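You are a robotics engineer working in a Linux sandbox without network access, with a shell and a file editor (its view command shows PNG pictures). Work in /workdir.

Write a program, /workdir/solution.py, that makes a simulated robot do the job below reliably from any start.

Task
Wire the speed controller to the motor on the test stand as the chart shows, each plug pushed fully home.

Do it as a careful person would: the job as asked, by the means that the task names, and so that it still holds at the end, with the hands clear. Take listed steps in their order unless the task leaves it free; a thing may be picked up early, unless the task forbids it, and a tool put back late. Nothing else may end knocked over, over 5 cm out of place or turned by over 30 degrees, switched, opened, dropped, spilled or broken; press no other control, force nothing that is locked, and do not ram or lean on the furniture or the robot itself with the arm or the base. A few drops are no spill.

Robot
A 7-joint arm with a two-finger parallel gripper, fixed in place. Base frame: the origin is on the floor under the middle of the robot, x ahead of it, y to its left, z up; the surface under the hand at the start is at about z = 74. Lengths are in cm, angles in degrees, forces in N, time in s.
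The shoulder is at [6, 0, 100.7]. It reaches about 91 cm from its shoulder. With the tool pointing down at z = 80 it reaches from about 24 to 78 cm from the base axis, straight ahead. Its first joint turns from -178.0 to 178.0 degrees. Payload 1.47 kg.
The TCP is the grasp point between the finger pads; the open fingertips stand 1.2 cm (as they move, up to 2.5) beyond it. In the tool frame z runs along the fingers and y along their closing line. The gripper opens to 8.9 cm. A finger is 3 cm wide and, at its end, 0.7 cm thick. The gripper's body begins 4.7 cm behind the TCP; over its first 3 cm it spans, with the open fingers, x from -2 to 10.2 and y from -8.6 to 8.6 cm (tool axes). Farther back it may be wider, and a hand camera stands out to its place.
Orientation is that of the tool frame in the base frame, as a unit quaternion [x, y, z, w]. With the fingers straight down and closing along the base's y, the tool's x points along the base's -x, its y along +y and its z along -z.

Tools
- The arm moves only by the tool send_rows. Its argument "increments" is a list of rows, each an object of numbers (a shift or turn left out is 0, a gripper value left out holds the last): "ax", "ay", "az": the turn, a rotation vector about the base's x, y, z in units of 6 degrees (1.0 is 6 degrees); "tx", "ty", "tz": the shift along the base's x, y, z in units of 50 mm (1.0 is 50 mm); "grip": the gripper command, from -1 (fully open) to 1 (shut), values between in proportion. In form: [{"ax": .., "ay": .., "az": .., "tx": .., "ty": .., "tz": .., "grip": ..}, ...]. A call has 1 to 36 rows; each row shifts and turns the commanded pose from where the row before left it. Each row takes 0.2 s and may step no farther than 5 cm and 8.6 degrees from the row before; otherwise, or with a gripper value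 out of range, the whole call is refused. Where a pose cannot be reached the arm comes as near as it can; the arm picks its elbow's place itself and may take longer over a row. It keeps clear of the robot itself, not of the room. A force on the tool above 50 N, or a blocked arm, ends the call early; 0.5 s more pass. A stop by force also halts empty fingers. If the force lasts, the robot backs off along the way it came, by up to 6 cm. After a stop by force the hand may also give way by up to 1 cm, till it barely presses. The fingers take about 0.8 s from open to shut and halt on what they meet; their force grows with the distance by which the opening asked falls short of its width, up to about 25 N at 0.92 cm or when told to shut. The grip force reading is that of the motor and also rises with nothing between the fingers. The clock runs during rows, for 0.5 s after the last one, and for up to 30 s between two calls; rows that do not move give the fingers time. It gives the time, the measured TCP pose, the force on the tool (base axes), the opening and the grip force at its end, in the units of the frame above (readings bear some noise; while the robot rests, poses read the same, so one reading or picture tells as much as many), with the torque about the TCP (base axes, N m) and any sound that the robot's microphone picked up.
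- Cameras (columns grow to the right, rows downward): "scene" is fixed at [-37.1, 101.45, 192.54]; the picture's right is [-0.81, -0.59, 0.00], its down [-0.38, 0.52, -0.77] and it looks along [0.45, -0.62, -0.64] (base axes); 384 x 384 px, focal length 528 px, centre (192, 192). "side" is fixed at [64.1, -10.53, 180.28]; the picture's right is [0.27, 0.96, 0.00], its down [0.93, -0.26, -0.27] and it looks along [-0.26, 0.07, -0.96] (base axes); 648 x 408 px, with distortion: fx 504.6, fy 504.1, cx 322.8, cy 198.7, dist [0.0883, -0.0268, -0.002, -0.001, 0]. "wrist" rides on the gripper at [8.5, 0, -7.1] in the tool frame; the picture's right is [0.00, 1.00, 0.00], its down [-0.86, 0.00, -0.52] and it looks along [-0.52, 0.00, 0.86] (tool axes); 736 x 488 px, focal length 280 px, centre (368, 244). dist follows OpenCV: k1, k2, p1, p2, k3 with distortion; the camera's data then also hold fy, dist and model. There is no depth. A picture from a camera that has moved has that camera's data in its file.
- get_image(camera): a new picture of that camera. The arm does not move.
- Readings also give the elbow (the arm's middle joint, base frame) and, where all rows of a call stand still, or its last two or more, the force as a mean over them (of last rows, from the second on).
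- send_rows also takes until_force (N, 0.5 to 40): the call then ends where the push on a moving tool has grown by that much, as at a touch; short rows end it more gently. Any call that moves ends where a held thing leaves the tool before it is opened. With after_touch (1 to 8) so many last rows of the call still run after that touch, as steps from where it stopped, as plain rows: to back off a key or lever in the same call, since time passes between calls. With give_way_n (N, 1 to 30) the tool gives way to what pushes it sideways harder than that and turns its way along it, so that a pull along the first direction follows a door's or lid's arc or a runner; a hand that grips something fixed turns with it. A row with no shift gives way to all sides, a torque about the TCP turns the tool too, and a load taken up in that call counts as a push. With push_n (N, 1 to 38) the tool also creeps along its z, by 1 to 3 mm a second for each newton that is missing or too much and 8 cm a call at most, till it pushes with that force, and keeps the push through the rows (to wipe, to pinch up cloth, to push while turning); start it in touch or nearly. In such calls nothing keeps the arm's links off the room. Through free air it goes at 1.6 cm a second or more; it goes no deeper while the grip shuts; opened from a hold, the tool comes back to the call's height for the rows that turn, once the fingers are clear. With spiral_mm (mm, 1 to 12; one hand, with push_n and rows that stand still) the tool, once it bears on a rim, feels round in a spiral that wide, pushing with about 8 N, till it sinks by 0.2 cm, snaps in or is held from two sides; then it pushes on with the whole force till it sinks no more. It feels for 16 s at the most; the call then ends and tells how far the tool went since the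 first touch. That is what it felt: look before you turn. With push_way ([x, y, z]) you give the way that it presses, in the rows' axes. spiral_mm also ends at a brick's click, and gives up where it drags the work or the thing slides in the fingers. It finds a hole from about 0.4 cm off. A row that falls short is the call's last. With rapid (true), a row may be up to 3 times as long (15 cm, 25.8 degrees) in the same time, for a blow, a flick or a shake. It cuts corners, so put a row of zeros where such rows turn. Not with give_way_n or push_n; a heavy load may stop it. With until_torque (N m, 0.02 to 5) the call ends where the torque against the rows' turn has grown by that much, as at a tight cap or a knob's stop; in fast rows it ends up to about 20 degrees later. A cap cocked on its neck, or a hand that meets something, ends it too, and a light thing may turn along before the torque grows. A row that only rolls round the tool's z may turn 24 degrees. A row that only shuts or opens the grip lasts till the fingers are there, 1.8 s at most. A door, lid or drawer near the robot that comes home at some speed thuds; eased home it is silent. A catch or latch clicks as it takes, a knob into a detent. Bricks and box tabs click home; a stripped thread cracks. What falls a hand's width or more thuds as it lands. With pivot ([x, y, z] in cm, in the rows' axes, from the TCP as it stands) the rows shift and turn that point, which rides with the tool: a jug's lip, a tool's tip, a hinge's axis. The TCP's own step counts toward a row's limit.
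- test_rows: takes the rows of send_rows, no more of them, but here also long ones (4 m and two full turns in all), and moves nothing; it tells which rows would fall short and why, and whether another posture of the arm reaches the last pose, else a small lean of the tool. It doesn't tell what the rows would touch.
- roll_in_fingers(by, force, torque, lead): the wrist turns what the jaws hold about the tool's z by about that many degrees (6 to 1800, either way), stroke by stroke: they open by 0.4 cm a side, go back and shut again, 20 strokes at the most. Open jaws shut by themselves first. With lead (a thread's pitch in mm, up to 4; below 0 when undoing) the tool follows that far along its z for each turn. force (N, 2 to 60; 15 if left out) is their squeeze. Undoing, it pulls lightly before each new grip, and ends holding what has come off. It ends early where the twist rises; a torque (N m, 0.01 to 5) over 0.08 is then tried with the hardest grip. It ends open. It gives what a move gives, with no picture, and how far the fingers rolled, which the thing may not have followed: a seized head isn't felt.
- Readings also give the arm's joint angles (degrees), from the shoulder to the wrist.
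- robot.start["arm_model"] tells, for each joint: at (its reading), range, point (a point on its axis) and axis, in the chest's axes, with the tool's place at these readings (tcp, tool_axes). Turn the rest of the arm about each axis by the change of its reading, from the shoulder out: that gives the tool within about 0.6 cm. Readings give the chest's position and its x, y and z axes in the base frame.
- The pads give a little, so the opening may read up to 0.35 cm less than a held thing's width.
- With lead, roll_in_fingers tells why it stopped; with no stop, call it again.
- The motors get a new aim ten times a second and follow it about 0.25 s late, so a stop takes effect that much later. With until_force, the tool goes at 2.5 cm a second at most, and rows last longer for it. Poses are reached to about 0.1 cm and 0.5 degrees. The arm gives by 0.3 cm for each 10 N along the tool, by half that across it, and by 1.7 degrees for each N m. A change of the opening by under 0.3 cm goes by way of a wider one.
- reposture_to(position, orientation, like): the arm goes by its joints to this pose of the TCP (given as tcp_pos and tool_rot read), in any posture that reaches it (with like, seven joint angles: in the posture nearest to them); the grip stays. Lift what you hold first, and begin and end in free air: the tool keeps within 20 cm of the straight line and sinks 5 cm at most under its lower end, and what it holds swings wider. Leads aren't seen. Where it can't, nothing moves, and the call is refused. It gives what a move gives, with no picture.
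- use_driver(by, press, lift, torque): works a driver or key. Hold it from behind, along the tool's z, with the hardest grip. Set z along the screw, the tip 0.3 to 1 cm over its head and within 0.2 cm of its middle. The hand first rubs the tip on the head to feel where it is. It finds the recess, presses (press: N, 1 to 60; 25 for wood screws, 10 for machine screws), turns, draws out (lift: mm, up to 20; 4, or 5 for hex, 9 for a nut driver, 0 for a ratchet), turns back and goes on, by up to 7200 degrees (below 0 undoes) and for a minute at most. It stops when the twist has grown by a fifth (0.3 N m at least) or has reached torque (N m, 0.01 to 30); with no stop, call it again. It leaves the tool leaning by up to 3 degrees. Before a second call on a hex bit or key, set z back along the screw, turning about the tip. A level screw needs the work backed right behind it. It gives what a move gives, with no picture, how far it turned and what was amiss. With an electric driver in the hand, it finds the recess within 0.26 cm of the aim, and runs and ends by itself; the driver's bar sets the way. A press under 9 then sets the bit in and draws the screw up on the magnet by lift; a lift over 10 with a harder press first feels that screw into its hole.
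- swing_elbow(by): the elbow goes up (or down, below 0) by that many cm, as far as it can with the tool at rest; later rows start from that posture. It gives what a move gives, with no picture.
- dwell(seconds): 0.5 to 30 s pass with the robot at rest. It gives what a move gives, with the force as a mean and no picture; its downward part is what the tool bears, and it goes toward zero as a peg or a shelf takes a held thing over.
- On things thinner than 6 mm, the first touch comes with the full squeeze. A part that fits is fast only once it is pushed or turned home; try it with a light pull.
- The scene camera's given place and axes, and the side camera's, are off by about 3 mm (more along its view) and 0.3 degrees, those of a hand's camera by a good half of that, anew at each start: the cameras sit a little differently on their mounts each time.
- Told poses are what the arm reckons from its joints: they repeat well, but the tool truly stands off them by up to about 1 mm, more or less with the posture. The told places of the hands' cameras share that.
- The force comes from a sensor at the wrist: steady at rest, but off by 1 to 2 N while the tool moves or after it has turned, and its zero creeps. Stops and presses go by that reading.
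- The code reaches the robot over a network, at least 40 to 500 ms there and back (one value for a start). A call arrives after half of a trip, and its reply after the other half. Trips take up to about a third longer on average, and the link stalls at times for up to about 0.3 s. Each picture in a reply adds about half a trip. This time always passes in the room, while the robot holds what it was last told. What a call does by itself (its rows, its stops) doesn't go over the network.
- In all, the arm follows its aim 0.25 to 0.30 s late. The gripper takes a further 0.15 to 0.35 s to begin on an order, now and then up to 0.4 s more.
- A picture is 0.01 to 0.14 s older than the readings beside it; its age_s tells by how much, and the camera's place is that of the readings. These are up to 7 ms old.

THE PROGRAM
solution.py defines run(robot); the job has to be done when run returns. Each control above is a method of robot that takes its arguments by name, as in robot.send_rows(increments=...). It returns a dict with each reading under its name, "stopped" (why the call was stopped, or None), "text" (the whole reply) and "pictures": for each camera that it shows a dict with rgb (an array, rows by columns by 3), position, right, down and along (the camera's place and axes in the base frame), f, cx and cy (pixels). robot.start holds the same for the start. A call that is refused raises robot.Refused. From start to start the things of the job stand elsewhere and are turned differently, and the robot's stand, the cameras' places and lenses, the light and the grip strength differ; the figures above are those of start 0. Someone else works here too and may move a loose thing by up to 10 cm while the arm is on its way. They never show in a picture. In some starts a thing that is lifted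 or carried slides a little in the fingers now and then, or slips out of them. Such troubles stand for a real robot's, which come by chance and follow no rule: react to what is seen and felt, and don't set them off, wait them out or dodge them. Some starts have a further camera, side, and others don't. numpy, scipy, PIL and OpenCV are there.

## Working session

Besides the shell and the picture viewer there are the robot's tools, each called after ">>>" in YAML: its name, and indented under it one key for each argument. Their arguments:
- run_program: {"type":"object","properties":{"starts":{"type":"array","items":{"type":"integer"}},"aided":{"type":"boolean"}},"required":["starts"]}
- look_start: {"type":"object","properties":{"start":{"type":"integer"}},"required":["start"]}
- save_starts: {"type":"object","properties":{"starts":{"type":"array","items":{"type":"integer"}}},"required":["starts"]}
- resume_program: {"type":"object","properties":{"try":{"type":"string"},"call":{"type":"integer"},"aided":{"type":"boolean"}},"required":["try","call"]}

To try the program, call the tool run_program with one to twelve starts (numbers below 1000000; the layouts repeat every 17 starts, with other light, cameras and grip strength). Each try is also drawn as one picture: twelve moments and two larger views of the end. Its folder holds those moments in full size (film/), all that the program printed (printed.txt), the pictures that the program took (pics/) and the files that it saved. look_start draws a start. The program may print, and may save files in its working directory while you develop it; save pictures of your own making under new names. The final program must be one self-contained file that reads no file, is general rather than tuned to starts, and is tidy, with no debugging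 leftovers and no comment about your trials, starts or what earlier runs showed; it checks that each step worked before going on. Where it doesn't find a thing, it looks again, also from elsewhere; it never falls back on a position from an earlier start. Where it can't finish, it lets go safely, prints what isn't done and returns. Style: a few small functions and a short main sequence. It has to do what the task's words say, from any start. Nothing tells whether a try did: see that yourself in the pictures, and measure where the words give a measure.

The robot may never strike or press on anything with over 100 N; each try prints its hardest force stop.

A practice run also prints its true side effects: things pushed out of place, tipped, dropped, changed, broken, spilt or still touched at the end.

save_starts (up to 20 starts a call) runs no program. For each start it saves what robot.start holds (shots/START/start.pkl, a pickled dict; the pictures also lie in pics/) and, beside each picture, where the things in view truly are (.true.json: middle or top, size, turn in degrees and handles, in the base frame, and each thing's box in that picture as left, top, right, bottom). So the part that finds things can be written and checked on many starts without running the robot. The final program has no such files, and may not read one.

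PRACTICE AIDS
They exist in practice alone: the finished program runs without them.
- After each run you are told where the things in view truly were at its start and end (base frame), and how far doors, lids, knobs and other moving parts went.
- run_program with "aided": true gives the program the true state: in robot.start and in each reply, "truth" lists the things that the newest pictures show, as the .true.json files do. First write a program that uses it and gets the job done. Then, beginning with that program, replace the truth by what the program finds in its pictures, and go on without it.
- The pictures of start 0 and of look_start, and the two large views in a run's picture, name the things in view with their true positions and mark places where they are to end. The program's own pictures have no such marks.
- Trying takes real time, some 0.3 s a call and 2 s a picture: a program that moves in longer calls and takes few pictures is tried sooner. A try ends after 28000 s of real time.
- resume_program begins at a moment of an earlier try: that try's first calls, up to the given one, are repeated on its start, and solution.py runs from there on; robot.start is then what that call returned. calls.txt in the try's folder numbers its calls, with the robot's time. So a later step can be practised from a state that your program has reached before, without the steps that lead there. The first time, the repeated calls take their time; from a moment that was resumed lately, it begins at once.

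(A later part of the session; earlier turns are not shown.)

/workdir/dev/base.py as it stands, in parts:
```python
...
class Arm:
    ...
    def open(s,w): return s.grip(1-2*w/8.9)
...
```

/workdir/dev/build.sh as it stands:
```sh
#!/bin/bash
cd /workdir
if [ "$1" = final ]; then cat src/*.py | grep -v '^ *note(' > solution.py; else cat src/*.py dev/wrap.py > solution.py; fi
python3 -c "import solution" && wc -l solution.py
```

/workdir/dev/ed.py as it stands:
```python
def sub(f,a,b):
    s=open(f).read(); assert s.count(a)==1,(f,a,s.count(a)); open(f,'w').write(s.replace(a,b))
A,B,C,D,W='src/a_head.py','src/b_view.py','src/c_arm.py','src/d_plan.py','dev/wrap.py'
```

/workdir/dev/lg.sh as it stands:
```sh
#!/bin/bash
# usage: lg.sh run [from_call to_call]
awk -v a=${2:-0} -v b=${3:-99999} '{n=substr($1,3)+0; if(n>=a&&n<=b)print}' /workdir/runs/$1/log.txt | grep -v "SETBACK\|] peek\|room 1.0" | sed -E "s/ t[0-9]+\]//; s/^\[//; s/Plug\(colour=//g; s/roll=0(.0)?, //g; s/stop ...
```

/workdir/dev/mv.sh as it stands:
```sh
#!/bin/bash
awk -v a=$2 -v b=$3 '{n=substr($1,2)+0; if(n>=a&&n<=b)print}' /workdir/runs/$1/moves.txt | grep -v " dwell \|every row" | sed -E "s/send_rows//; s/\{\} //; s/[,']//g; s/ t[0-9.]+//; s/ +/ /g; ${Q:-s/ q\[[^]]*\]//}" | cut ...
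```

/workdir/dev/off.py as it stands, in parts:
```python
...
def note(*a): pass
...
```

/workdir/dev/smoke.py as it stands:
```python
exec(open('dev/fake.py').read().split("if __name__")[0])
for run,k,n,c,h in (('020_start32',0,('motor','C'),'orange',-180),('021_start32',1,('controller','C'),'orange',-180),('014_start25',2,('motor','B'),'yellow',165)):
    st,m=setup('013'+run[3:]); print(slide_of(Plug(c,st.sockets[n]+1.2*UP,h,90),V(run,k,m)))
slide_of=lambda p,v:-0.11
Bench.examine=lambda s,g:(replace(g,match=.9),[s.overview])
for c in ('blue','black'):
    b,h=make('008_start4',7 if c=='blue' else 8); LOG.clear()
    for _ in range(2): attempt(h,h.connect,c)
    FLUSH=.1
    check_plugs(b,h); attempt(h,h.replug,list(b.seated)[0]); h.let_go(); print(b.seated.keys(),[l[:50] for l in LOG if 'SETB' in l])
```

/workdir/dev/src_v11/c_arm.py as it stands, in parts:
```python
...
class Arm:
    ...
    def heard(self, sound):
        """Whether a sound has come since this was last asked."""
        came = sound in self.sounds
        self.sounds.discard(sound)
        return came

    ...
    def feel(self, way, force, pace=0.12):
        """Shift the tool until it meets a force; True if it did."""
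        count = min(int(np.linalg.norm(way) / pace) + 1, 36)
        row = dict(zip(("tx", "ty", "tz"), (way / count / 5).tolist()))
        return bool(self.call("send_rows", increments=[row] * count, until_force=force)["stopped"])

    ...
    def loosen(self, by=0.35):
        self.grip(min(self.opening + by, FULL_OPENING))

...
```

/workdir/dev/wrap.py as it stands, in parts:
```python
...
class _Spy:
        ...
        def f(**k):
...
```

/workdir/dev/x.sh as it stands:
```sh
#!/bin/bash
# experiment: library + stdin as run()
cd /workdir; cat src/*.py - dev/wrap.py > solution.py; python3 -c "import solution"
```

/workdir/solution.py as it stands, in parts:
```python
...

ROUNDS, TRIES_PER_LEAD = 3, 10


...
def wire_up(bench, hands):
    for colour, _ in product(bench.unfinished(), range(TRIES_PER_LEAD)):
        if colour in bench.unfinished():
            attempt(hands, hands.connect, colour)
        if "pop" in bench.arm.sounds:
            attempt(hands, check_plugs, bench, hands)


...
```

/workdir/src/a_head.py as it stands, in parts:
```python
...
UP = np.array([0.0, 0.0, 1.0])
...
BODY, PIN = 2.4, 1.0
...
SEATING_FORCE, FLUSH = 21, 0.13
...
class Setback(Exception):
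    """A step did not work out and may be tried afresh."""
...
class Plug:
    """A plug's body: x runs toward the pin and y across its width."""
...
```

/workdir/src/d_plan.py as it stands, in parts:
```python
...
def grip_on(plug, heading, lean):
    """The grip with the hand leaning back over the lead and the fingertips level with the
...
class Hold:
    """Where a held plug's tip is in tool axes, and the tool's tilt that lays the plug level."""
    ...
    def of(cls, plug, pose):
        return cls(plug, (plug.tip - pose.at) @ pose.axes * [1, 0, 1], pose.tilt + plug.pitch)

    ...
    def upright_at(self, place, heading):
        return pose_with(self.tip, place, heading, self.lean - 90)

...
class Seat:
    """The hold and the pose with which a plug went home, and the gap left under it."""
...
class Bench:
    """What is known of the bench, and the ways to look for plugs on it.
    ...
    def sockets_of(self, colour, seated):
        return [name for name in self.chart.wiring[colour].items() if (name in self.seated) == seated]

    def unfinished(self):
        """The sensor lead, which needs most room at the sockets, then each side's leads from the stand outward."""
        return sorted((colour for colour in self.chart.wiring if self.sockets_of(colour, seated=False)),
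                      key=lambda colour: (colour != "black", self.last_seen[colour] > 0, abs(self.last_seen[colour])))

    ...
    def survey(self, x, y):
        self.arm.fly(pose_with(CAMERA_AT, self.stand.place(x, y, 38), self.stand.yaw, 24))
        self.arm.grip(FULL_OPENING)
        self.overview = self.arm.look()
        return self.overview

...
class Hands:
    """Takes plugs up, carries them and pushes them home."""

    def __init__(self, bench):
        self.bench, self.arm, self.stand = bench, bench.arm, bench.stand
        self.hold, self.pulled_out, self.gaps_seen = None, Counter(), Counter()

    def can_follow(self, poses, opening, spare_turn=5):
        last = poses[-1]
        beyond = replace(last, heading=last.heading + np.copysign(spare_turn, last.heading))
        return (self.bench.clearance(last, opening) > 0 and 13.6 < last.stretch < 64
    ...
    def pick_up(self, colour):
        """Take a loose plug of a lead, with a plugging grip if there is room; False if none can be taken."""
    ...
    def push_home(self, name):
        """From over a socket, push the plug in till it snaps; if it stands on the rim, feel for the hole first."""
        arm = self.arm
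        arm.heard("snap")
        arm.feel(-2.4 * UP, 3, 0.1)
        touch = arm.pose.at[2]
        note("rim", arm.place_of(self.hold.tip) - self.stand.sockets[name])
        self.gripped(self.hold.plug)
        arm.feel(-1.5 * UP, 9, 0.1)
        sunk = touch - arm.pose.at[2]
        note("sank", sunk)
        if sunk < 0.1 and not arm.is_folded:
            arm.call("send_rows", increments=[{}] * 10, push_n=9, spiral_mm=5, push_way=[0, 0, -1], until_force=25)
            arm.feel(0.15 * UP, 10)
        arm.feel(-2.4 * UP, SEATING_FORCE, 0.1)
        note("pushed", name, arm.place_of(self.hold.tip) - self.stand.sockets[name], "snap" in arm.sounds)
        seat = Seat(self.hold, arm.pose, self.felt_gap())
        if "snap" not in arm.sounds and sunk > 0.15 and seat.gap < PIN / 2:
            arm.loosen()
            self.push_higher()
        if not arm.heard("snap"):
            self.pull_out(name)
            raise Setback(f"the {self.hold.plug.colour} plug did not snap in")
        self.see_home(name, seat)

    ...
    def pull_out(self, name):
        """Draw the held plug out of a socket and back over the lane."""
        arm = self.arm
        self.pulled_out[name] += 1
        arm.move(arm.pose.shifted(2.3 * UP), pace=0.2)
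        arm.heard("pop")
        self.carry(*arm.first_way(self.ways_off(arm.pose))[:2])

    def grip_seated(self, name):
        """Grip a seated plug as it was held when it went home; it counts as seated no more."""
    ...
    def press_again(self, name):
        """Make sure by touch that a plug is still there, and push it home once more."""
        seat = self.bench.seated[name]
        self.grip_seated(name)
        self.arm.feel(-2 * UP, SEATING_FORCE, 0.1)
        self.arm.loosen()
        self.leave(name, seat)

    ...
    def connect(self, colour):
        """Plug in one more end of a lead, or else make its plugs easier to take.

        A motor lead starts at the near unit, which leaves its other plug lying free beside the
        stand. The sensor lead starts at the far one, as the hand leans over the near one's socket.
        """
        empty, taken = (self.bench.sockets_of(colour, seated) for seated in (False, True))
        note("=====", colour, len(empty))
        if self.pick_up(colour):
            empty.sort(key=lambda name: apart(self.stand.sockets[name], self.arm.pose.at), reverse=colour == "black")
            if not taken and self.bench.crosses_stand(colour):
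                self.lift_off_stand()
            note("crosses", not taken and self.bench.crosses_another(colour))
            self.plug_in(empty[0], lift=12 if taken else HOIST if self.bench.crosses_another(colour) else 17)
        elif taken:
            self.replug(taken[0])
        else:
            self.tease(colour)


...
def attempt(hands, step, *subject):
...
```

View /workdir/v/m.png

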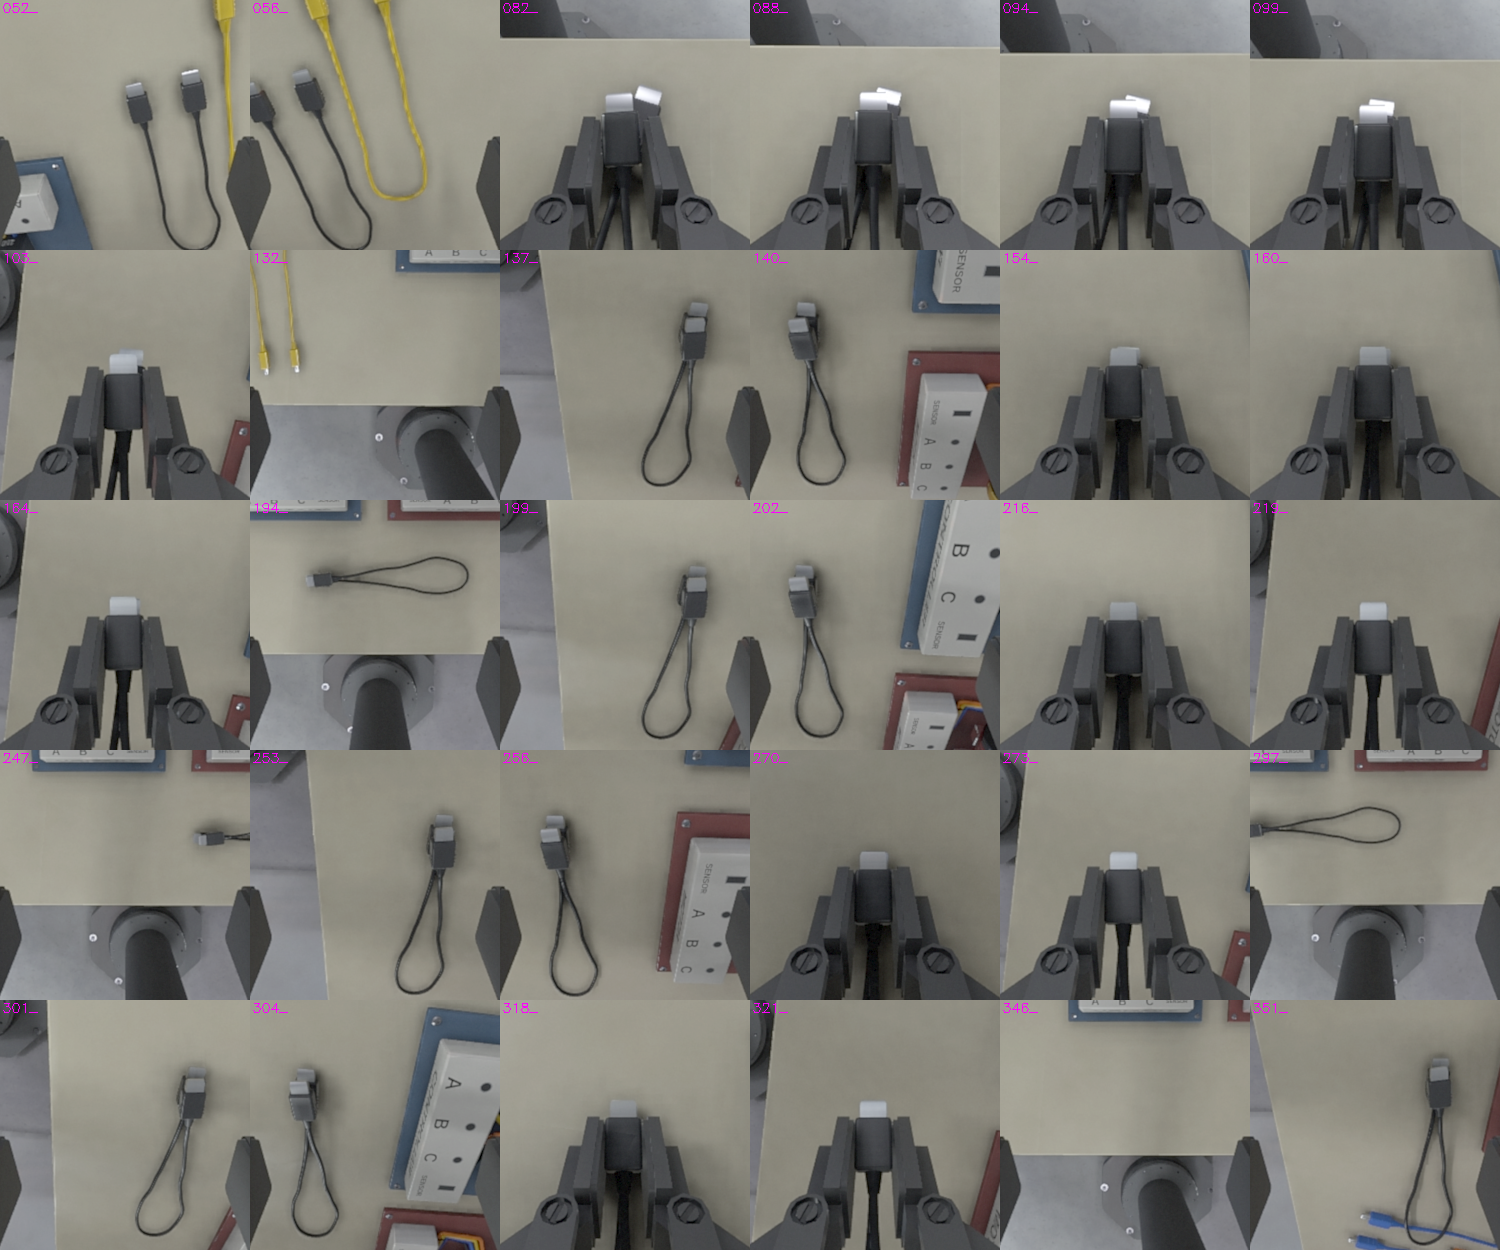

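```bash
cd /workdir && python3 - <<'E'
exec(open('dev/ed.py').read())
sub(D,'''    """Takes plugs up, carries them and pushes them home."""
''','''    """Takes plugs up, carries them and pushes them home; missed is the lead whose plug just failed to go in."""
''')
sub(D,'''        self.hold, self.pulled_out, self.gaps_seen = None, Counter(), Counter()
''','''        self.hold = self.missed = None
        self.pulled_out, self.gaps_seen = Counter(), Counter()
''')
sub(D,'''        if not arm.heard("snap"):
            self.pull_out(name)
''','''        if not arm.heard("snap"):
            self.missed = self.hold.plug.colour
            self.pull_out(name)
''')
sub(D,'''        stand. The sensor lead starts at the far one, as the hand leans over the near one's socket.
        """
        empty, taken = (self.bench.sockets_of(colour, seated) for seated in (False, True))
        note("=====", colour, len(empty))
        if self.pick_up(colour):
''','''        stand. The sensor lead starts at the far one, as the hand leans over the near one's socket.
        If a lead's first plug did not go in, both plugs may have been gripped together.
        """
        empty, taken = (self.bench.sockets_of(colour, seated) for seated in (False, True))
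        may_be_stacked, self.missed = self.missed == colour and not taken, None
        note("=====", colour, len(empty))
        if not may_be_stacked and self.pick_up(colour):
''')
sub(D,'''        """Make sure by touch that a plug is still there, and push it home once more."""
        seat = self.bench.seated[name]
        self.grip_seated(name)
        self.arm.feel(-2 * UP, SEATING_FORCE, 0.1)
        self.arm.loosen()
''','''        """Push a plug home once more, and make sure by a light pull that it is there and fast."""
        arm, seat = self.arm, self.bench.seated[name]
        self.grip_seated(name)
        arm.feel(-2 * UP, SEATING_FORCE, 0.1)
        if not arm.feel(0.8 * UP, 4, 0.03):
            self.hold = None
            raise Setback(f"the {seat.hold.plug.colour} plug has come out of its socket")
        arm.feel(-2 * UP, SEATING_FORCE, 0.1)
        arm.loosen()
''')
E
dev/x.sh <<'E'
def run(robot):
    late = robot.start["time"] > 400
    bench = Bench(Arm(robot)); hands = Hands(bench)
    if late:
        for name, colour, heading in ((("motor","sensor"),"black",90),(("controller","sensor"),"black",90),(("motor","A"),"blue",-180),(("controller","A"),"blue",-150),(("motor","C"),"orange",-180),(("controller","C"),"orange",-165)):
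            plug = Plug(colour, np.array([30.,0,74.5]), 0)
            hold = Hold.of(plug, grip_on(plug, 0, 55))
            bench.seated[name] = Seat(hold, hold.upright_at(bench.stand.sockets[name] - PIN * UP, heading), 0)
        bench.arm.sounds.add("pop")
        attempt(hands, check_plugs, bench, hands)
    else:
        hands.missed = "black"
    for _ in range(3):
        if "black" in bench.unfinished():
            attempt(hands, hands.connect, "black")
    if not late:
        for name in list(bench.seated):
            attempt(hands, hands.press_again, name)
    bench.survey(-4, 0)
    print(list(bench.seated))
E
python3 - <<'E'
import glob
for run,p in (('039_start1003',338),('039_start1008',132)):
    ks=sorted(int(f.split('/')[-1].split('_')[0]) for f in glob.glob(f'runs/{run}/pics/*_wrist.png'))
    calls=[l.strip() for l in open(f'runs/{run}/calls.txt') if 'get_image' in l]
    print(run,len(ks),len(calls),calls[ks.index(p)-1])
E
```

```text
039_start1003 89 88 294 656.4 s get_image
039_start1008 279 278 105 259.8 s get_image
```

>>> resume_program:
  try: "039_start1008"
  call: 104

```text
start 1008: the program ran to its end; ended at 659 s after 178 calls; force stops 0; side effects: none; picture: runs/040_start1008/film.png
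truly, at the start (base frame, cm): motor lead middle [57.5, -32.9, 74.3]; bullet plug middle [47.2, -26.6, 74.5], turned -111.0 degrees; bullet plug middle [45.7, -30.5, 74.5], turned -111.0 degrees; motor lead middle [56.5, 37.5, 74.3]; bullet plug middle [44.6, 38.4, 74.5], turned -85.0 degrees; bullet plug middle [45.0, 34.3, 74.5], turned -85.0 degrees; motor lead middle [66.8, -39.8, 74.4]; bullet plug middle [56.9, -33.0, 74.6], turned -114.0 degrees; bullet plug middle [55.2, -36.9, 74.5], turned -114.0 degrees; sensor lead middle [63.7, 31.3, 74.3]; sensor plug middle [51.8, 32.2, 74.5], turned -84.0 degrees; sensor plug middle [52.2, 28.0, 74.5], turned -84.0 degrees
truly, at the end (base frame, cm): motor lead middle [57.5, -32.9, 74.3]; bullet plug middle [47.2, -26.6, 74.5], turned -111.0 degrees; bullet plug middle [45.7, -30.5, 74.5], turned -111.0 degrees; motor lead middle [56.5, 37.5, 74.3]; bullet plug middle [44.6, 38.4, 74.5], turned -85.0 degrees; bullet plug middle [45.0, 34.3, 74.5], turned -85.0 degrees; motor lead middle [66.8, -39.8, 74.4]; bullet plug middle [56.9, -33.0, 74.6], turned -114.0 degrees; bullet plug middle [55.2, -36.9, 74.5], turned -114.0 degrees; sensor lead middle [66.2, -0.5, 85.9]; sensor plug middle [61.2, 7.0, 77.8], turned 180.0 degrees; sensor plug middle [61.1, -4.0, 77.8], turned -180.0 degrees; wiring chart middle [91.3, 2.1, 87.3], turned -80.0 degrees
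[('controller', 'sensor'), ('motor', 'sensor')]
pics 24 setbacks 0
```

```bash
cd /workdir; W=130 dev/lg.sh 040_start1008 | grep -v "room\|caged\|shut\|reach"; dev/mv.sh 040_start1008 0 999 | grep -B1 -A1 "until_force: 4}"
```

```text
c27 p6 [[61.15 -9.05 -0.07] [61.18 11.95 -0.08]] 76.87 [0.08 0.1 -0.07 -0.01 -0.01 0. ] {black: {motor: sensor controller: sensor}
c34 p8 leads {black: 0.02 blue: -28.40 yellow: 32.77 orange: -38.62}; ===== black 2
c37 p9 guesses [[-11.83 0.16] 87 0.75 [-11.82 -2.59] 444 0.45]; tease [-11.5 -5. 0.5] 105 [-3.44 -4.55 0. ]
c48 p9 ===== black 2
c54 p10 guesses [[-12.5  -4.27] 77 0.84 [-16.12 -4.61] 107 0.75]
c62 p12 examined black  104.91 0.62 roll=-3.78 0.79 [-16.08 -4.81 0.51]
c75 p13 in hand 1.38 0.12 1.73; crosses False
c78 p14 in hand 1.51 -0.02 1.73
c79 p14 heading 89.92 52.59 
c83 p14 rim [0.06 -0.06 -0.19]
c84 p14 sank 0.21
c85 p14 pushed controller sensor [0.04 -0.05 -0.93] True
c88 p15 gap controller sensor -0.15 0.06 0.0
c93 p15 ===== black 1
c97 p16 guesses [[-11.17 3.85] 131 0.78]
c104 p18 examined black  130.58 7.10 roll=5.45 0.82 [-11.23 3.96 0.71]
c112 p18 crosses False
c113 p18 regrip [-16. 10. 0.5] 134.92 15
c124 p20 in hand 1.35 0.0 1.73
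c127 p21 in hand 1.35 -0.09 1.73
c128 p21 heading 89.92 49.03 
c132 p21 rim [-0. -0.02 -0.19]
c133 p21 sank 0.21
c134 p21 pushed motor sensor [0.02 -0.03 -0.92] True
c137 p22 gap motor sensor 0 0.02 0.0
c150 21 {until_force: 21} [61.27 9.35 80.45] F[-0.7 -0.1 0.8] w1.73 stopped in row 12: the force on the tool changed by as much as was asked; the comm
c151 27 {until_force: 4} [61.23 9.29 80.49] F[-0.2 -0.3 -0.3] w1.73 stopped in row 9: the force on the tool changed by as much as was asked; the comma
c152 21 {until_force: 21} [61.25 9.34 80.45] F[-0.9 0.3 0.9] w1.73 stopped in row 13: the force on the tool changed by as much as was asked; the comma
--
c166 21 {until_force: 21} [61.23 -1.77 80.07] F[-0.2 -0.6 1.2] w1.73 stopped in row 13: the force on the tool changed by as much as was asked; the com
c167 27 {until_force: 4} [61.16 -1.81 80.11] F[-1.2 0.7 -0.1] w1.73 stopped in row 12: the force on the tool changed by as much as was asked; the comm
c168 21 {until_force: 21} [61.19 -1.75 80.06] F[-0.9 -0.3 0.4] w1.73 stopped in row 12: the force on the tool changed by as much as was asked; the com
```

```bash
cd /workdir; for f in runs/03[045689]_start*/calls.txt; do echo "$(tail -1 $f | cut -d' ' -f2) $(basename $(dirname $f))"; done | sort -n | tail -8; grep -n "missed\|0.8 \* UP, 4" src/d_plan.py | cut -c1-150
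```

```text
1960.5 038_start341
2009.8 034_start209
2526.9 036_start297
2600.4 034_start248
3296.0 030_start120
4073.9 034_start245
4208.1 039_start1008
5897.2 034_start256
308:    """Takes plugs up, carries them and pushes them home; missed is the lead whose plug just failed to go in."""
312:        self.hold = self.missed = None
535:            self.missed = self.hold.plug.colour
619:        if not arm.feel(0.8 * UP, 4, 0.03):
696:        may_be_stacked, self.missed = self.missed == colour and not taken, None
```

```bash
cd /workdir && python3 - <<'E'
exec(open('dev/ed.py').read())
sub(A,'''ROUNDS, TRIES_PER_LEAD = 3, 10
''','''# How often, and up to what time in seconds, a lead is taken up afresh
ROUNDS, TRIES_PER_LEAD, PATIENCE = 3, 10, 3300
''')
sub(D,'''        if colour in bench.unfinished():
            attempt''','''        if colour in bench.unfinished() and bench.arm.reading["time"] < PATIENCE:
            attempt''')
E
python3 dev/smoke.py && dev/build.sh final && awk 'length>120{print FNR": "length}' solution.py; grep -c "note(\|truth\|_Spy" solution.py; rm -rf dev/src_v12; cp -r src dev/src_v12; cp solution.py dev/final_v12.py; diff dev/final_v11.py solution.py; python3 -c "print([(s,s%17) for s in (2041,2045,2052,2048,2040,2042,2047,2049,2051,2055)])"
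```

```text
-0.44999999999999973
-0.22499999999999964
-0.09999999999999964
Letting go to start afresh: the blue plug has come out of its socket.
Letting go to start afresh: the blue plug has come out of its socket.
33
860a861
>         note(self.stand.blocks, self.stand.top, arm.mount, self.chart.wiring, self.chart.at, self.chart.axes[:, 0])
863a865
>         note("leads", self.last_seen)
905a908
>                 note("standing", name, view.sample(view.mask(colour), body).mean())
909a913
>         note("missing", empty, list(unseen))
930a935
>         note("examined", plug, self.stand.local(plug.at))
943a949
>         note("guesses", [(self.stand.local(g.at)[:2], round(g.yaw), g.match) for g in guesses])
1042c1048
<     """Takes plugs up, carries them and pushes them home."""
---
>     """Takes plugs up, carries them and pushes them home; missed is the lead whose plug just failed to go in."""
1046c1052,1053
<         self.hold, self.pulled_out, self.gaps_seen = None, Counter(), Counter()
---
>         self.hold = self.missed = None
>         self.pulled_out, self.gaps_seen = Counter(), Counter()
1071a1079
>         note("in hand", self.hold.free_length, slide, self.arm.opening)
1084a1093
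>                 note("reach", heading, lean)
1099a1109
>         note("shut", arm.opening, height)
1124a1135
>                 note("bank", slant)
1153a1165
>         note("tease", self.stand.local(wire.at), wire.yaw, pull)
1175a1188
>                 note("regrip", self.stand.local(spot.at), spot.yaw, lift)
1193a1207
>         note("caged", slide)
1235a1250
>                     note("heading", heading, home.stretch, "UNWIND" * (unwind < 0))
1244a1260
>         note("rim", arm.place_of(self.hold.tip) - self.stand.sockets[name])
1247a1264
>         note("sank", sunk)
1251a1269
>         note("pushed", name, arm.place_of(self.hold.tip) - self.stand.sockets[name], "snap" in arm.sounds)
1256a1275
>             self.missed = self.hold.plug.colour
1267a1287
>         note("higher", arm.opening, "snap" in arm.sounds)
1277a1298
>         note("gap", name, -(slide or 0), felt, hidden_share(replace(flush, at=flush.ahead(slide or 0)), view))
1334,1335c1355,1356
<         """Make sure by touch that a plug is still there, and push it home once more."""
<         seat = self.bench.seated[name]
---
>         """Push a plug home once more, and make sure by a light pull that it is there and fast."""
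>         arm, seat = self.arm, self.bench.seated[name]
1337,1338c1358,1363
<         self.arm.feel(-2 * UP, SEATING_FORCE, 0.1)
<         self.arm.loosen()
---
>         arm.feel(-2 * UP, SEATING_FORCE, 0.1)
>         if not arm.feel(0.8 * UP, 4, 0.03):
>             self.hold = None
>             raise Setback(f"the {seat.hold.plug.colour} plug has come out of its socket")
>         arm.feel(-2 * UP, SEATING_FORCE, 0.1)
>         arm.loosen()
1372a1398
>         note("lift off stand")
1406a1433
>         If a lead's first plug did not go in, both plugs may have been gripped together.
1409c1436,1438
<         if self.pick_up(colour):
---
>         may_be_stacked, self.missed = self.missed == colour and not taken, None
>         note("=====", colour, len(empty))
>         if not may_be_stacked and self.pick_up(colour):
1412a1442
>             note("crosses", not taken and self.bench.crosses_another(colour))
1425a1456
>         note("SETBACK", setback)
1466a1498,1566
> def run(robot):
>     late = robot.start["time"] > 400
>     bench = Bench(Arm(robot)); hands = Hands(bench)
>     if late:
>         for name, colour, heading in ((("motor","sensor"),"black",90),(("controller","sensor"),"black",90),(("motor","A"),"blue",-180),(("controller","A"),"blue",-150),(("motor","C"),"orange",-180),(("controller","C"),"orange",-165)):
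>             plug = Plug(colour, np.array([30.,0,74.5]), 0)
>             hold = Hold.of(plug, grip_on(plug, 0, 55))
>             bench.seated[name] = Seat(hold, hold.upright_at(bench.stand.sockets[name] - PIN * UP, heading), 0)
>         bench.arm.sounds.add("pop")
>         attempt(hands, check_plugs, bench, hands)
>     else:
>         hands.missed = "black"
>     for _ in range(3):
>         if "black" in bench.unfinished():
>             attempt(hands, hands.connect, "black")
>     if not late:
>         for name in list(bench.seated):
>             attempt(hands, hands.press_again, name)
>     bench.survey(-4, 0)
>     print(list(bench.seated))
> 
> 
> # ======== development wrapper
> import pickle as _pk, traceback as _tb
> np.set_printoptions(precision=2, suppress=True, linewidth=250, legacy="1.25")
> _S = dict(n=0, pic=0, t=0, last=None, sb=[])
> import re as _re
> def note(*a):
>     s = " ".join(str(x) for x in a).replace("array", "").replace("\n", " ")
>     s = _re.sub(r"(\d\.\d\d)\d+", r"\1", s)
>     if s.startswith("SETBACK"): _S["sb"].append(f"c{_S['n']} " + s[8:70])
>     with open("log.txt", "a") as f: f.write(f"[c{_S['n']} p{_S['pic']-1} t{_S['t']:.0f}] {s}\n")
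> _rng = np.random.default_rng()
> def pick(options):
>     o = options[_rng.integers(len(options))]; note("pick", o); return o
> def peek(camera="scene"): _S["spy"].get_image(camera=camera); note("peek")
> _init = Setback.__init__
> def _noted(s, *a): Exception.__init__(s, *a); note("raised", str(a[0])[:110])
> Setback.__init__ = _noted
> class _Spy:
>     def __init__(s, r): s._r = r; s.start = r.start; s.Refused = r.Refused; _S["last"] = r.start; _S["spy"] = s
>     def __getattr__(s, name):
>         def f(**k):
>             try: out = getattr(s._r, name)(**k)
>             except s._r.Refused as e:
>                 open("moves.txt", "a").write(f"c{_S['n']} {name} REFUSED {e}\n"); raise
>             _S["n"] += 1
>             if name == "get_image":
>                 P = dict(out["pictures"][k["camera"]]); l = _S["last"]
>                 P.update(tcp=np.array(l["tcp_pos"]), R=Rotation.from_quat(l["tool_rot"]).as_matrix(), width=l["width"], truth=out.get("truth"), q=l["joint angles"], call=_S["n"])
>                 P["png"] = cv2.imencode(".png", P.pop("rgb"))[1]
>                 _pk.dump(P, open(f"p{_S['pic']:03d}.pkl", "wb")); _S["pic"] += 1
>                 near = [(t["centre"], t["yaw"], t["tilt"]) for t in out.get("truth") or [] if "plug" in t["name"] and apart(t["centre"][:2], l["tcp_pos"][:2]) < 7]
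>                 open("moves.txt", "a").write(f"c{_S['n']} pic {_S['pic']-1} {near}\n")
>             elif name == "test_rows":
>                 open("moves.txt", "a").write(f"c{_S['n']} test {out['text'][:200]!r}\n")
>             else:
>                 _S["last"] = out; _S["t"] = out["time"]
>                 heard = _re.findall("heard.*", out["text"])
>                 kk = {a: b for a, b in k.items() if a not in ("increments", "position", "orientation", "like")}
>                 open("moves.txt", "a").write(f"c{_S['n']} {name} {len(k.get('increments', []))} {kk} t{out['time']} {out['tcp_pos']} F{out['ft_force']} w{out['width']} q{[round(x) for x in out['joint angles']]} {heard or ''} {out['stopped'] or ''}\n")
>                 if heard and "snap" not in heard[0]: note("HEARD", heard)
>             return out
>         return f
> _run = run
> def run(robot):
>     try: _run(_Spy(robot))
>     except Exception: note(_tb.format_exc()); print(_tb.format_exc()[-600:])
>     print("pics", _S["pic"], "setbacks", len(_S["sb"]))
[(2041, 1), (2045, 5), (2052, 12), (2048, 8), (2040, 0), (2042, 2), (2047, 7), (2049, 9), (2051, 11), (2055, 15)]
Traceback (most recent call last):
  File "/workdir/dev/smoke.py", line 10, in <module>
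    check_plugs(b,h); attempt(h,h.replug,list(b.seated)[0]); h.let_go(); print(b.seated.keys(),[l[:50] for l in LOG if 'SETB' in l])
                                         ~~~~~~~~~~~~~~^^^
IndexError: list index out of range
```

```bash
cd /workdir && grep -n "stopped" dev/fake.py | cut -c1-220; dev/build.sh final; awk 'length>120{print FNR": "length}' solution.py; grep -c "note(\|truth\|_Spy" solution.py; cp solution.py dev/final_v12.py; diff dev/final_v11.py solution.py | grep '^>' | cut -c1-130
```

```text
8:    def rd(s,stopped=None,text=''):
10:        return dict(tcp_pos=s.p.tolist(),tool_rot=Rotation.from_matrix(s.R).as_quat(),width=s.w,stopped=stopped,text=text,gripper_force=20*(s.w==1.1),ft_force=[0,0,0],**{'joint angles':[0]*6+[bearing(s.p)-s.h]})
1475 solution.py
0
> # How often, and up to what time in seconds, a lead is taken up afresh
> ROUNDS, TRIES_PER_LEAD, PATIENCE = 3, 10, 3300
>     """Takes plugs up, carries them and pushes them home; missed is the lead whose plug just failed to go in."""
>         self.hold = self.missed = None
>         self.pulled_out, self.gaps_seen = Counter(), Counter()
>             self.missed = self.hold.plug.colour
>         """Push a plug home once more, and make sure by a light pull that it is there and fast."""
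>         arm, seat = self.arm, self.bench.seated[name]
>         arm.feel(-2 * UP, SEATING_FORCE, 0.1)
>         if not arm.feel(0.8 * UP, 4, 0.03):
>             self.hold = None
>             raise Setback(f"the {seat.hold.plug.colour} plug has come out of its socket")
>         arm.feel(-2 * UP, SEATING_FORCE, 0.1)
>         arm.loosen()
>         If a lead's first plug did not go in, both plugs may have been gripped together.
>         may_be_stacked, self.missed = self.missed == colour and not taken, None
>         if not may_be_stacked and self.pick_up(colour):
>         if colour in bench.unfinished() and bench.arm.reading["time"] < PATIENCE:
```

>>> run_program:
  starts: [2041,2045,2052,2048,2040,2042,2047,2049,2051,2055]
  aided: false

```text
start 2041: the program ran to its end; ended at 1309 s after 649 calls; force stops 0; side effects: none; picture: runs/041_start2041/film.png
truly, at the start (base frame, cm): motor lead middle [43.3, -17.8, 76.9]; bullet plug middle [32.3, -17.3, 74.5], turned -81.0 degrees; bullet plug middle [33.0, -21.5, 74.6], turned -81.0 degrees; motor lead middle [50.7, 34.0, 74.3]; bullet plug middle [41.7, 41.8, 74.5], turned -121.0 degrees; bullet plug middle [39.6, 38.2, 74.5], turned -121.0 degrees; motor lead middle [47.0, -35.8, 74.3]; bullet plug middle [35.1, -35.7, 74.5], turned -80.0 degrees; bullet plug middle [35.8, -39.8, 74.5], turned -80.0 degrees; sensor lead middle [53.7, 18.9, 74.3]; sensor plug middle [43.9, 25.7, 74.5], turned -114.0 degrees; sensor plug middle [42.2, 21.9, 74.5], turned -114.0 degrees; wiring chart middle [65.0, -11.3, 87.3], turned -89.0 degrees
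truly, at the end (base frame, cm): motor lead middle [40.3, -3.0, 79.6]; bullet plug middle [41.1, -12.3, 77.8], turned -90.0 degrees; bullet plug middle [41.1, 12.0, 77.8], turned -60.0 degrees; motor lead middle [41.8, -3.6, 85.1]; bullet plug middle [41.1, -15.6, 77.7], turned 165.0 degrees; bullet plug middle [41.2, 8.6, 77.8], turned -90.0 degrees; motor lead middle [41.3, -4.5, 80.9]; bullet plug middle [41.1, -18.9, 77.8], turned -90.0 degrees; bullet plug middle [41.2, 5.3, 77.8], turned 105.0 degrees; sensor lead middle [34.3, -5.2, 82.1]; sensor plug middle [41.1, -9.0, 77.8], turned 179.0 degrees; sensor plug middle [41.1, 2.0, 77.8], turned 179.0 degrees; wiring chart middle [65.0, -11.3, 87.3], turned -89.0 degrees
Letting go to start afresh: the orange plug did not snap in.
Letting go to start afresh: the orange plug is not in the fingers.
Letting go to start afresh: the orange plug is not in the fingers.
Letting go to start afresh: the orange plug is not in the fingers.

start 2045: the program ran to its end; ended at 882 s after 407 calls; force stops 0; side effects: none; picture: runs/041_start2045/film.png
truly, at the start (base frame, cm): motor lead middle [57.5, -32.9, 74.3]; bullet plug middle [47.2, -26.6, 74.5], turned -111.0 degrees; bullet plug middle [45.7, -30.5, 74.5], turned -111.0 degrees; motor lead middle [56.5, 37.5, 74.3]; bullet plug middle [44.6, 38.4, 74.5], turned -85.0 degrees; bullet plug middle [45.0, 34.3, 74.5], turned -85.0 degrees; motor lead middle [66.8, -39.8, 74.4]; bullet plug middle [56.9, -33.0, 74.6], turned -114.0 degrees; bullet plug middle [55.2, -36.9, 74.5], turned -114.0 degrees; sensor lead middle [63.7, 31.3, 74.3]; sensor plug middle [51.8, 32.2, 74.5], turned -84.0 degrees; sensor plug middle [52.2, 28.0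, 74.5], turned -84.0 degrees
truly, at the end (base frame, cm): motor lead middle [61.4, 2.0, 81.3]; bullet plug middle [61.1, -7.3, 77.7], turned -90.0 degrees; bullet plug middle [61.1, 16.9, 77.8], turned 29.0 degrees; motor lead middle [60.5, 4.4, 81.5]; bullet plug middle [61.1, -10.7, 77.7], turned 165.0 degrees; bullet plug middle [61.1, 13.7, 77.7], turned -91.0 degrees; motor lead middle [58.7, -3.7, 81.6]; bullet plug middle [61.1, -13.9, 77.8], turned -94.0 degrees; bullet plug middle [61.1, 10.3, 77.8], turned 14.0 degrees; sensor lead middle [56.8, -0.8, 78.8]; sensor plug middle [61.1, -4.0, 77.8], turned 180.0 degrees; sensor plug middle [61.1, 7.0, 77.8], turned -1.0 degrees; wiring chart middle [91.3, 2.1, 87.3], turned -80.0 degrees

start 2052: the program ran to its end; ended at 928 s after 436 calls; force stops 0; side effects: none; picture: runs/041_start2052/film.png
truly, at the start (base frame, cm): motor lead middle [58.4, -30.1, 74.3]; bullet plug middle [46.4, -28.2, 74.5], turned -82.0 degrees; bullet plug middle [47.0, -32.3, 74.5], turned -82.0 degrees; motor lead middle [66.2, 43.4, 74.3]; bullet plug middle [55.3, 38.3, 74.5], turned -55.0 degrees; bullet plug middle [57.8, 34.9, 74.5], turned -55.0 degrees; motor lead middle [66.9, -47.1, 74.3]; bullet plug middle [55.9, -42.4, 74.5], turned -103.0 degrees; bullet plug middle [55.0, -46.5, 74.5], turned -103.0 degrees; sensor lead middle [72.9, 14.1, 74.3]; sensor plug middle [63.2, 21.0, 74.5], turned -115.0 degrees; sensor plug middle [61.3, 17.2, 74.5], turned -115.0 degrees
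truly, at the end (base frame, cm): motor lead middle [61.9, -7.7, 80.1]; bullet plug middle [61.1, -17.3, 77.7], turned -89.0 degrees; bullet plug middle [61.1, 7.0, 77.7], turned 53.0 degrees; motor lead middle [59.7, -6.4, 80.4]; bullet plug middle [61.1, -20.7, 77.8], turned 165.0 degrees; bullet plug middle [61.1, 3.7, 77.8], turned -75.0 degrees; motor lead middle [59.2, -13.9, 80.7]; bullet plug middle [61.1, -23.9, 77.8], turned -92.0 degrees; bullet plug middle [61.1, 0.3, 77.8], turned 15.0 degrees; sensor lead middle [59.2, -8.6, 88.7]; sensor plug middle [61.2, -14.0, 77.8], turned 179.0 degrees; sensor plug middle [61.1, -3.0, 77.8], turned -180.0 degrees; wiring chart middle [91.3, -10.2, 87.3], turned -82.0 degrees

start 2048: the program ran to its end; ended at 894 s after 410 calls; force stops 0; side effects: none; picture: runs/041_start2048/film.png
truly, at the start (base frame, cm): motor lead middle [54.1, -30.3, 74.3]; bullet plug middle [42.5, -27.2, 74.5], turned -95.0 degrees; bullet plug middle [42.2, -31.4, 74.5], turned -95.0 degrees; motor lead middle [54.0, 37.6, 74.3]; bullet plug middle [44.7, 45.1, 74.5], turned -119.0 degrees; bullet plug middle [42.7, 41.4, 74.5], turned -119.0 degrees; motor lead middle [43.3, -37.7, 74.3]; bullet plug middle [32.5, -32.7, 74.5], turned -105.0 degrees; bullet plug middle [31.4, -36.7, 74.5], turned -105.0 degrees; sensor lead middle [41.3, 30.5, 74.3]; sensor plug middle [29.3, 30.3, 74.5], turned -79.0 degrees; sensor plug middle [30.2, 26.2, 74.5], turned -79.0 degrees; wiring chart middle [73.8, -8.6, 87.3], turned -89.0 degrees
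truly, at the end (base frame, cm): motor lead middle [46.4, 3.0, 80.1]; bullet plug middle [46.1, -7.3, 77.8], turned -91.0 degrees; bullet plug middle [46.1, 17.0, 77.8], turned 30.0 degrees; motor lead middle [44.7, 3.7, 81.2]; bullet plug middle [46.2, -10.7, 77.8], turned 165.0 degrees; bullet plug middle [46.2, 13.7, 77.8], turned -90.0 degrees; motor lead middle [44.0, -3.8, 80.9]; bullet plug middle [46.1, -13.9, 77.8], turned -94.0 degrees; bullet plug middle [46.1, 10.3, 77.8], turned 14.0 degrees; sensor lead middle [42.2, -1.0, 78.5]; sensor plug middle [46.1, -4.1, 77.8], turned 179.0 degrees; sensor plug middle [46.1, 7.0, 77.8], turned 0.0 degrees; wiring chart middle [73.8, -8.6, 87.3], turned -89.0 degrees

start 2040: the program ran to its end; ended at 870 s after 428 calls; force stops 0; side effects: none; picture: runs/041_start2040/film.png
truly, at the start (base frame, cm): motor lead middle [41.4, -27.1, 74.3]; bullet plug middle [29.6, -24.8, 74.5], turned -91.0 degrees; bullet plug middle [29.5, -29.0, 74.5], turned -91.0 degrees; motor lead middle [43.6, 29.4, 74.3]; bullet plug middle [33.1, 35.5, 74.5], turned -112.0 degrees; bullet plug middle [31.9, 31.4, 74.5], turned -112.0 degrees; motor lead middle [54.1, -36.4, 74.3]; bullet plug middle [43.2, -41.4, 74.5], turned -55.0 degrees; bullet plug middle [45.6, -44.8, 74.5], turned -55.0 degrees; sensor lead middle [44.3, 19.8, 74.3]; sensor plug middle [32.6, 18.6, 74.5], turned -74.0 degrees; sensor plug middle [33.5, 14.5, 74.5], turned -72.0 degrees
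truly, at the end (base frame, cm): motor lead middle [44.3, -2.3, 80.5]; bullet plug middle [46.1, -12.3, 77.7], turned -91.0 degrees; bullet plug middle [46.1, 11.9, 77.7], turned 30.0 degrees; motor lead middle [45.2, -0.8, 81.2]; bullet plug middle [46.1, -15.7, 77.7], turned 165.0 degrees; bullet plug middle [46.1, 8.6, 77.7], turned -90.0 degrees; motor lead middle [46.8, -6.8, 85.0]; bullet plug middle [46.1, -18.9, 77.7], turned -90.0 degrees; bullet plug middle [46.1, 5.3, 77.7], turned 15.0 degrees; sensor lead middle [42.3, -5.9, 79.4]; sensor plug middle [46.1, -9.0, 77.8], turned 179.0 degrees; sensor plug middle [46.1, 2.0, 77.8], turned -1.0 degrees; wiring chart middle [71.3, -15.7, 87.3], turned -90.0 degrees

start 2042: the program ran to its end; ended at 896 s after 389 calls; force stops 0; side effects: none; picture: runs/041_start2042/film.png
truly, at the start (base frame, cm): motor lead middle [42.1, -23.5, 74.4]; bullet plug middle [33.1, -18.1, 74.5], turned -61.0 degrees; bullet plug middle [35.2, -21.8, 74.5], turned -61.0 degrees; motor lead middle [43.1, 18.9, 74.5]; bullet plug middle [32.3, 23.7, 74.5], turned -104.0 degrees; bullet plug middle [31.3, 19.6, 74.5], turned -104.0 degrees; motor lead middle [52.3, -42.8, 74.3]; bullet plug middle [40.6, -40.6, 74.5], turned -90.0 degrees; bullet plug middle [40.5, -44.8, 74.5], turned -90.0 degrees; sensor lead middle [55.3, 33.7, 74.3]; sensor plug middle [44.1, 29.6, 74.5], turned -59.0 degrees; sensor plug middle [46.2, 25.9, 74.5], turned -59.0 degrees; wiring chart middle [75.1, -9.9, 87.3], turned -104.0 degrees
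truly, at the end (base frame, cm): motor lead middle [42.7, -1.1, 78.1]; bullet plug middle [46.1, -12.3, 77.7], turned -90.0 degrees; bullet plug middle [46.1, 12.0, 77.8], turned -60.0 degrees; motor lead middle [47.4, -1.6, 81.6]; bullet plug middle [46.1, -15.7, 77.7], turned 166.0 degrees; bullet plug middle [46.1, 8.7, 77.8], turned -90.0 degrees; motor lead middle [46.6, -6.8, 85.0]; bullet plug middle [46.1, -18.9, 77.7], turned -89.0 degrees; bullet plug middle [46.1, 5.3, 77.7], turned 15.0 degrees; sensor lead middle [45.5, -4.7, 78.4]; sensor plug middle [46.1, -9.0, 77.8], turned -180.0 degrees; sensor plug middle [46.1, 2.0, 77.8], turned -2.0 degrees; wiring chart middle [75.1, -9.9, 87.3], turned -104.0 degrees

start 2047: the program ran to its end; ended at 873 s after 402 calls; force stops 0; side effects: none; picture: runs/041_start2047/film.png
truly, at the start (base frame, cm): motor lead middle [56.0, -32.7, 74.6]; bullet plug middle [43.8, -33.9, 74.6], turned -59.0 degrees; bullet plug middle [46.0, -37.5, 74.5], turned -59.0 degrees; motor lead middle [53.2, 16.6, 74.3]; bullet plug middle [44.6, 24.8, 74.5], turned -123.0 degrees; bullet plug middle [42.3, 21.3, 74.5], turned -123.0 degrees; motor lead middle [45.0, -42.5, 74.3]; bullet plug middle [34.2, -37.4, 74.5], turned -105.0 degrees; bullet plug middle [33.1, -41.4, 74.5], turned -105.0 degrees; sensor lead middle [51.9, 2.8, 76.4]; sensor plug middle [41.1, 6.5, 74.5], turned -94.0 degrees; sensor plug middle [40.8, 2.3, 74.5], turned -94.0 degrees; wiring chart middle [84.5, -10.2, 87.3], turned -88.0 degrees
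truly, at the end (base frame, cm): motor lead middle [52.2, -10.1, 84.2]; bullet plug middle [51.1, -22.3, 77.7], turned -90.0 degrees; bullet plug middle [51.1, 2.0, 77.8], turned -75.0 degrees; motor lead middle [50.4, -10.9, 81.4]; bullet plug middle [51.1, -25.7, 77.7], turned 165.0 degrees; bullet plug middle [51.1, -1.4, 77.7], turned -105.0 degrees; motor lead middle [48.5, -18.6, 81.8]; bullet plug middle [51.1, -28.9, 77.8], turned -93.0 degrees; bullet plug middle [51.1, -4.7, 77.7], turned 0.0 degrees; sensor lead middle [46.9, -16.7, 79.2]; sensor plug middle [51.1, -19.0, 77.8], turned -180.0 degrees; sensor plug middle [51.1, -8.0, 77.8], turned -2.0 degrees

start 2049: the program ran to its end; ended at 814 s after 391 calls; force stops 0; side effects: none; picture: runs/041_start2049/film.png
truly, at the start (base frame, cm): motor lead middle [52.2, -38.7, 74.3]; bullet plug middle [43.2, -30.7, 74.5], turned -120.0 degrees; bullet plug middle [41.0, -34.5, 74.5], turned -125.0 degrees; motor lead middle [56.5, 42.0, 74.3]; bullet plug middle [45.1, 38.4, 74.5], turned -62.0 degrees; bullet plug middle [47.0, 34.7, 74.5], turned -62.0 degrees; motor lead middle [56.8, -48.4, 74.3]; bullet plug middle [45.3, -45.2, 74.5], turned -96.0 degrees; bullet plug middle [44.9, -48.8, 74.5], turned -95.0 degrees; sensor lead middle [39.8, 29.5, 74.3]; sensor plug middle [28.0, 27.0, 74.5], turned -64.0 degrees; sensor plug middle [29.9, 23.2, 74.5], turned -64.0 degrees; wiring chart middle [75.3, -3.4, 87.3], turned -103.0 degrees
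truly, at the end (base frame, cm): motor lead middle [47.8, -2.8, 80.5]; bullet plug middle [46.1, -12.3, 77.7], turned -90.0 degrees; bullet plug middle [46.1, 11.9, 77.7], turned 30.0 degrees; motor lead middle [45.2, -0.7, 81.6]; bullet plug middle [46.1, -15.6, 77.7], turned 165.0 degrees; bullet plug middle [46.1, 8.7, 77.7], turned -90.0 degrees; motor lead middle [46.7, -6.7, 85.0]; bullet plug middle [46.1, -18.9, 77.7], turned -90.0 degrees; bullet plug middle [46.1, 5.4, 77.7], turned 15.0 degrees; sensor lead middle [41.6, -5.1, 79.5]; sensor plug middle [46.1, -9.0, 77.8], turned 179.0 degrees; sensor plug middle [46.1, 2.0, 77.8], turned -2.0 degrees; wiring chart middle [75.3, -3.4, 87.3], turned -103.0 degrees

start 2051: the program ran to its end; ended at 1136 s after 534 calls; force stops 0; side effects: none; picture: runs/041_start2051/film.png
truly, at the start (base frame, cm): motor lead middle [61.6, -47.2, 74.3]; bullet plug middle [50.4, -43.1, 74.5], turned -100.0 degrees; bullet plug middle [49.7, -47.3, 74.6], turned -100.0 degrees; motor lead middle [51.9, 22.6, 74.3]; bullet plug middle [41.7, 28.8, 74.5], turned -111.0 degrees; bullet plug middle [40.2, 24.9, 74.5], turned -111.0 degrees; motor lead middle [46.1, -48.7, 74.3]; bullet plug middle [34.3, -50.7, 74.5], turned -70.0 degrees; bullet plug middle [35.8, -54.6, 74.5], turned -70.0 degrees; sensor lead middle [44.5, 5.8, 74.3]; sensor plug middle [35.1, 5.1, 74.5], turned -110.0 degrees; sensor plug middle [33.7, 1.2, 74.5], turned -110.0 degrees
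truly, at the end (base frame, cm): motor lead middle [51.7, -13.0, 80.3]; bullet plug middle [51.1, -22.3, 77.7], turned -90.0 degrees; bullet plug middle [51.1, 1.9, 77.7], turned -27.0 degrees; motor lead middle [50.3, -10.7, 81.4]; bullet plug middle [51.1, -25.7, 77.7], turned 165.0 degrees; bullet plug middle [51.1, -1.4, 77.7], turned -105.0 degrees; motor lead middle [49.3, -18.8, 80.8]; bullet plug middle [51.1, -28.9, 77.7], turned -91.0 degrees; bullet plug middle [51.1, -4.7, 77.7], turned 0.0 degrees; sensor lead middle [48.1, -15.7, 78.3]; sensor plug middle [51.1, -19.1, 77.8], turned -180.0 degrees; sensor plug middle [51.1, -7.9, 77.8], turned 0.0 degrees; wiring chart middle [80.4, -16.1, 87.3], turned -91.0 degrees
Letting go to start afresh: stopped in row 1: the held thing left the tool; the commanded pose is now the measured one.
Letting go to start afresh: the blue lead may tip its plug up again.

start 2055: the program ran to its end; ended at 1051 s after 455 calls; force stops 0; side effects: none; picture: runs/041_start2055/film.png
truly, at the start (base frame, cm): motor lead middle [58.0, -42.4, 74.3]; bullet plug middle [47.7, -36.4, 74.5], turned -87.0 degrees; bullet plug middle [48.0, -40.6, 74.5], turned -87.0 degrees; motor lead middle [55.3, 21.5, 74.3]; bullet plug middle [43.4, 22.4, 74.5], turned -84.0 degrees; bullet plug middle [43.8, 18.3, 74.5], turned -84.0 degrees; motor lead middle [52.1, -58.9, 74.3]; bullet plug middle [40.6, -55.4, 74.5], turned -97.0 degrees; bullet plug middle [40.1, -59.6, 74.5], turned -97.0 degrees; sensor lead middle [65.5, 16.1, 74.3]; sensor plug middle [53.6, 14.9, 74.5], turned -74.0 degrees; sensor plug middle [54.8, 10.9, 74.5], turned -74.0 degrees
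truly, at the end (base frame, cm): motor lead middle [53.7, -16.2, 79.4]; bullet plug middle [56.1, -27.3, 77.8], turned -93.0 degrees; bullet plug middle [56.1, -3.1, 77.8], turned 15.0 degrees; motor lead middle [55.3, -15.9, 82.0]; bullet plug middle [56.2, -30.7, 77.8], turned 166.0 degrees; bullet plug middle [56.2, -6.4, 77.8], turned -105.0 degrees; motor lead middle [53.5, -23.6, 81.5]; bullet plug middle [56.1, -33.9, 77.8], turned -91.0 degrees; bullet plug middle [56.1, -9.7, 77.8], turned 0.0 degrees; sensor lead middle [50.5, -20.4, 78.2]; sensor plug middle [56.1, -24.1, 77.8], turned 179.0 degrees; sensor plug middle [56.1, -13.0, 77.8], turned 180.0 degrees; wiring chart middle [83.4, -15.9, 87.3], turned -94.0 degrees
```

```bash
cd /workdir && cmp solution.py runs/041_start2055/solution.py && echo same; python3 - <<'E'
import glob,cv2,numpy as np
def pics(r): return sorted(glob.glob(f'{r}/pics/*_wrist.png'),key=lambda f:int(f.split('/')[-1].split('_')[0]))
def ld(f): return (255*(cv2.imread(f)/255)**.7).astype('u1')
T=[]
for r in sorted(glob.glob('runs/041_start*')):
    im=cv2.resize(ld(pics(r)[-1])[70:250,198:538],None,fx=1.45,fy=1.45,interpolation=cv2.INTER_CUBIC); cv2.putText(im,r[-4:],(2,14),0,.5,(255,0,255),1); T.append(im)
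T+=[T[0]*0]*2
cv2.imwrite('v/a.png',np.vstack([np.hstack(T[i:i+3]) for i in range(0,12,3)]))
fs=pics('runs/041_start2041'); print(len(fs)); T=[]
for f in fs[44:86]:
    im=cv2.resize(ld(f)[20:400,130:606],None,fx=.45,fy=.45,interpolation=cv2.INTER_AREA); cv2.putText(im,f.split('/')[-1][:3],(2,12),0,.45,(255,0,255),1); T.append(im)
cv2.imwrite('v/b.png',np.vstack([np.hstack(T[i:i+7]) for i in range(0,42,7)]))
E
```

```text
same
95
```

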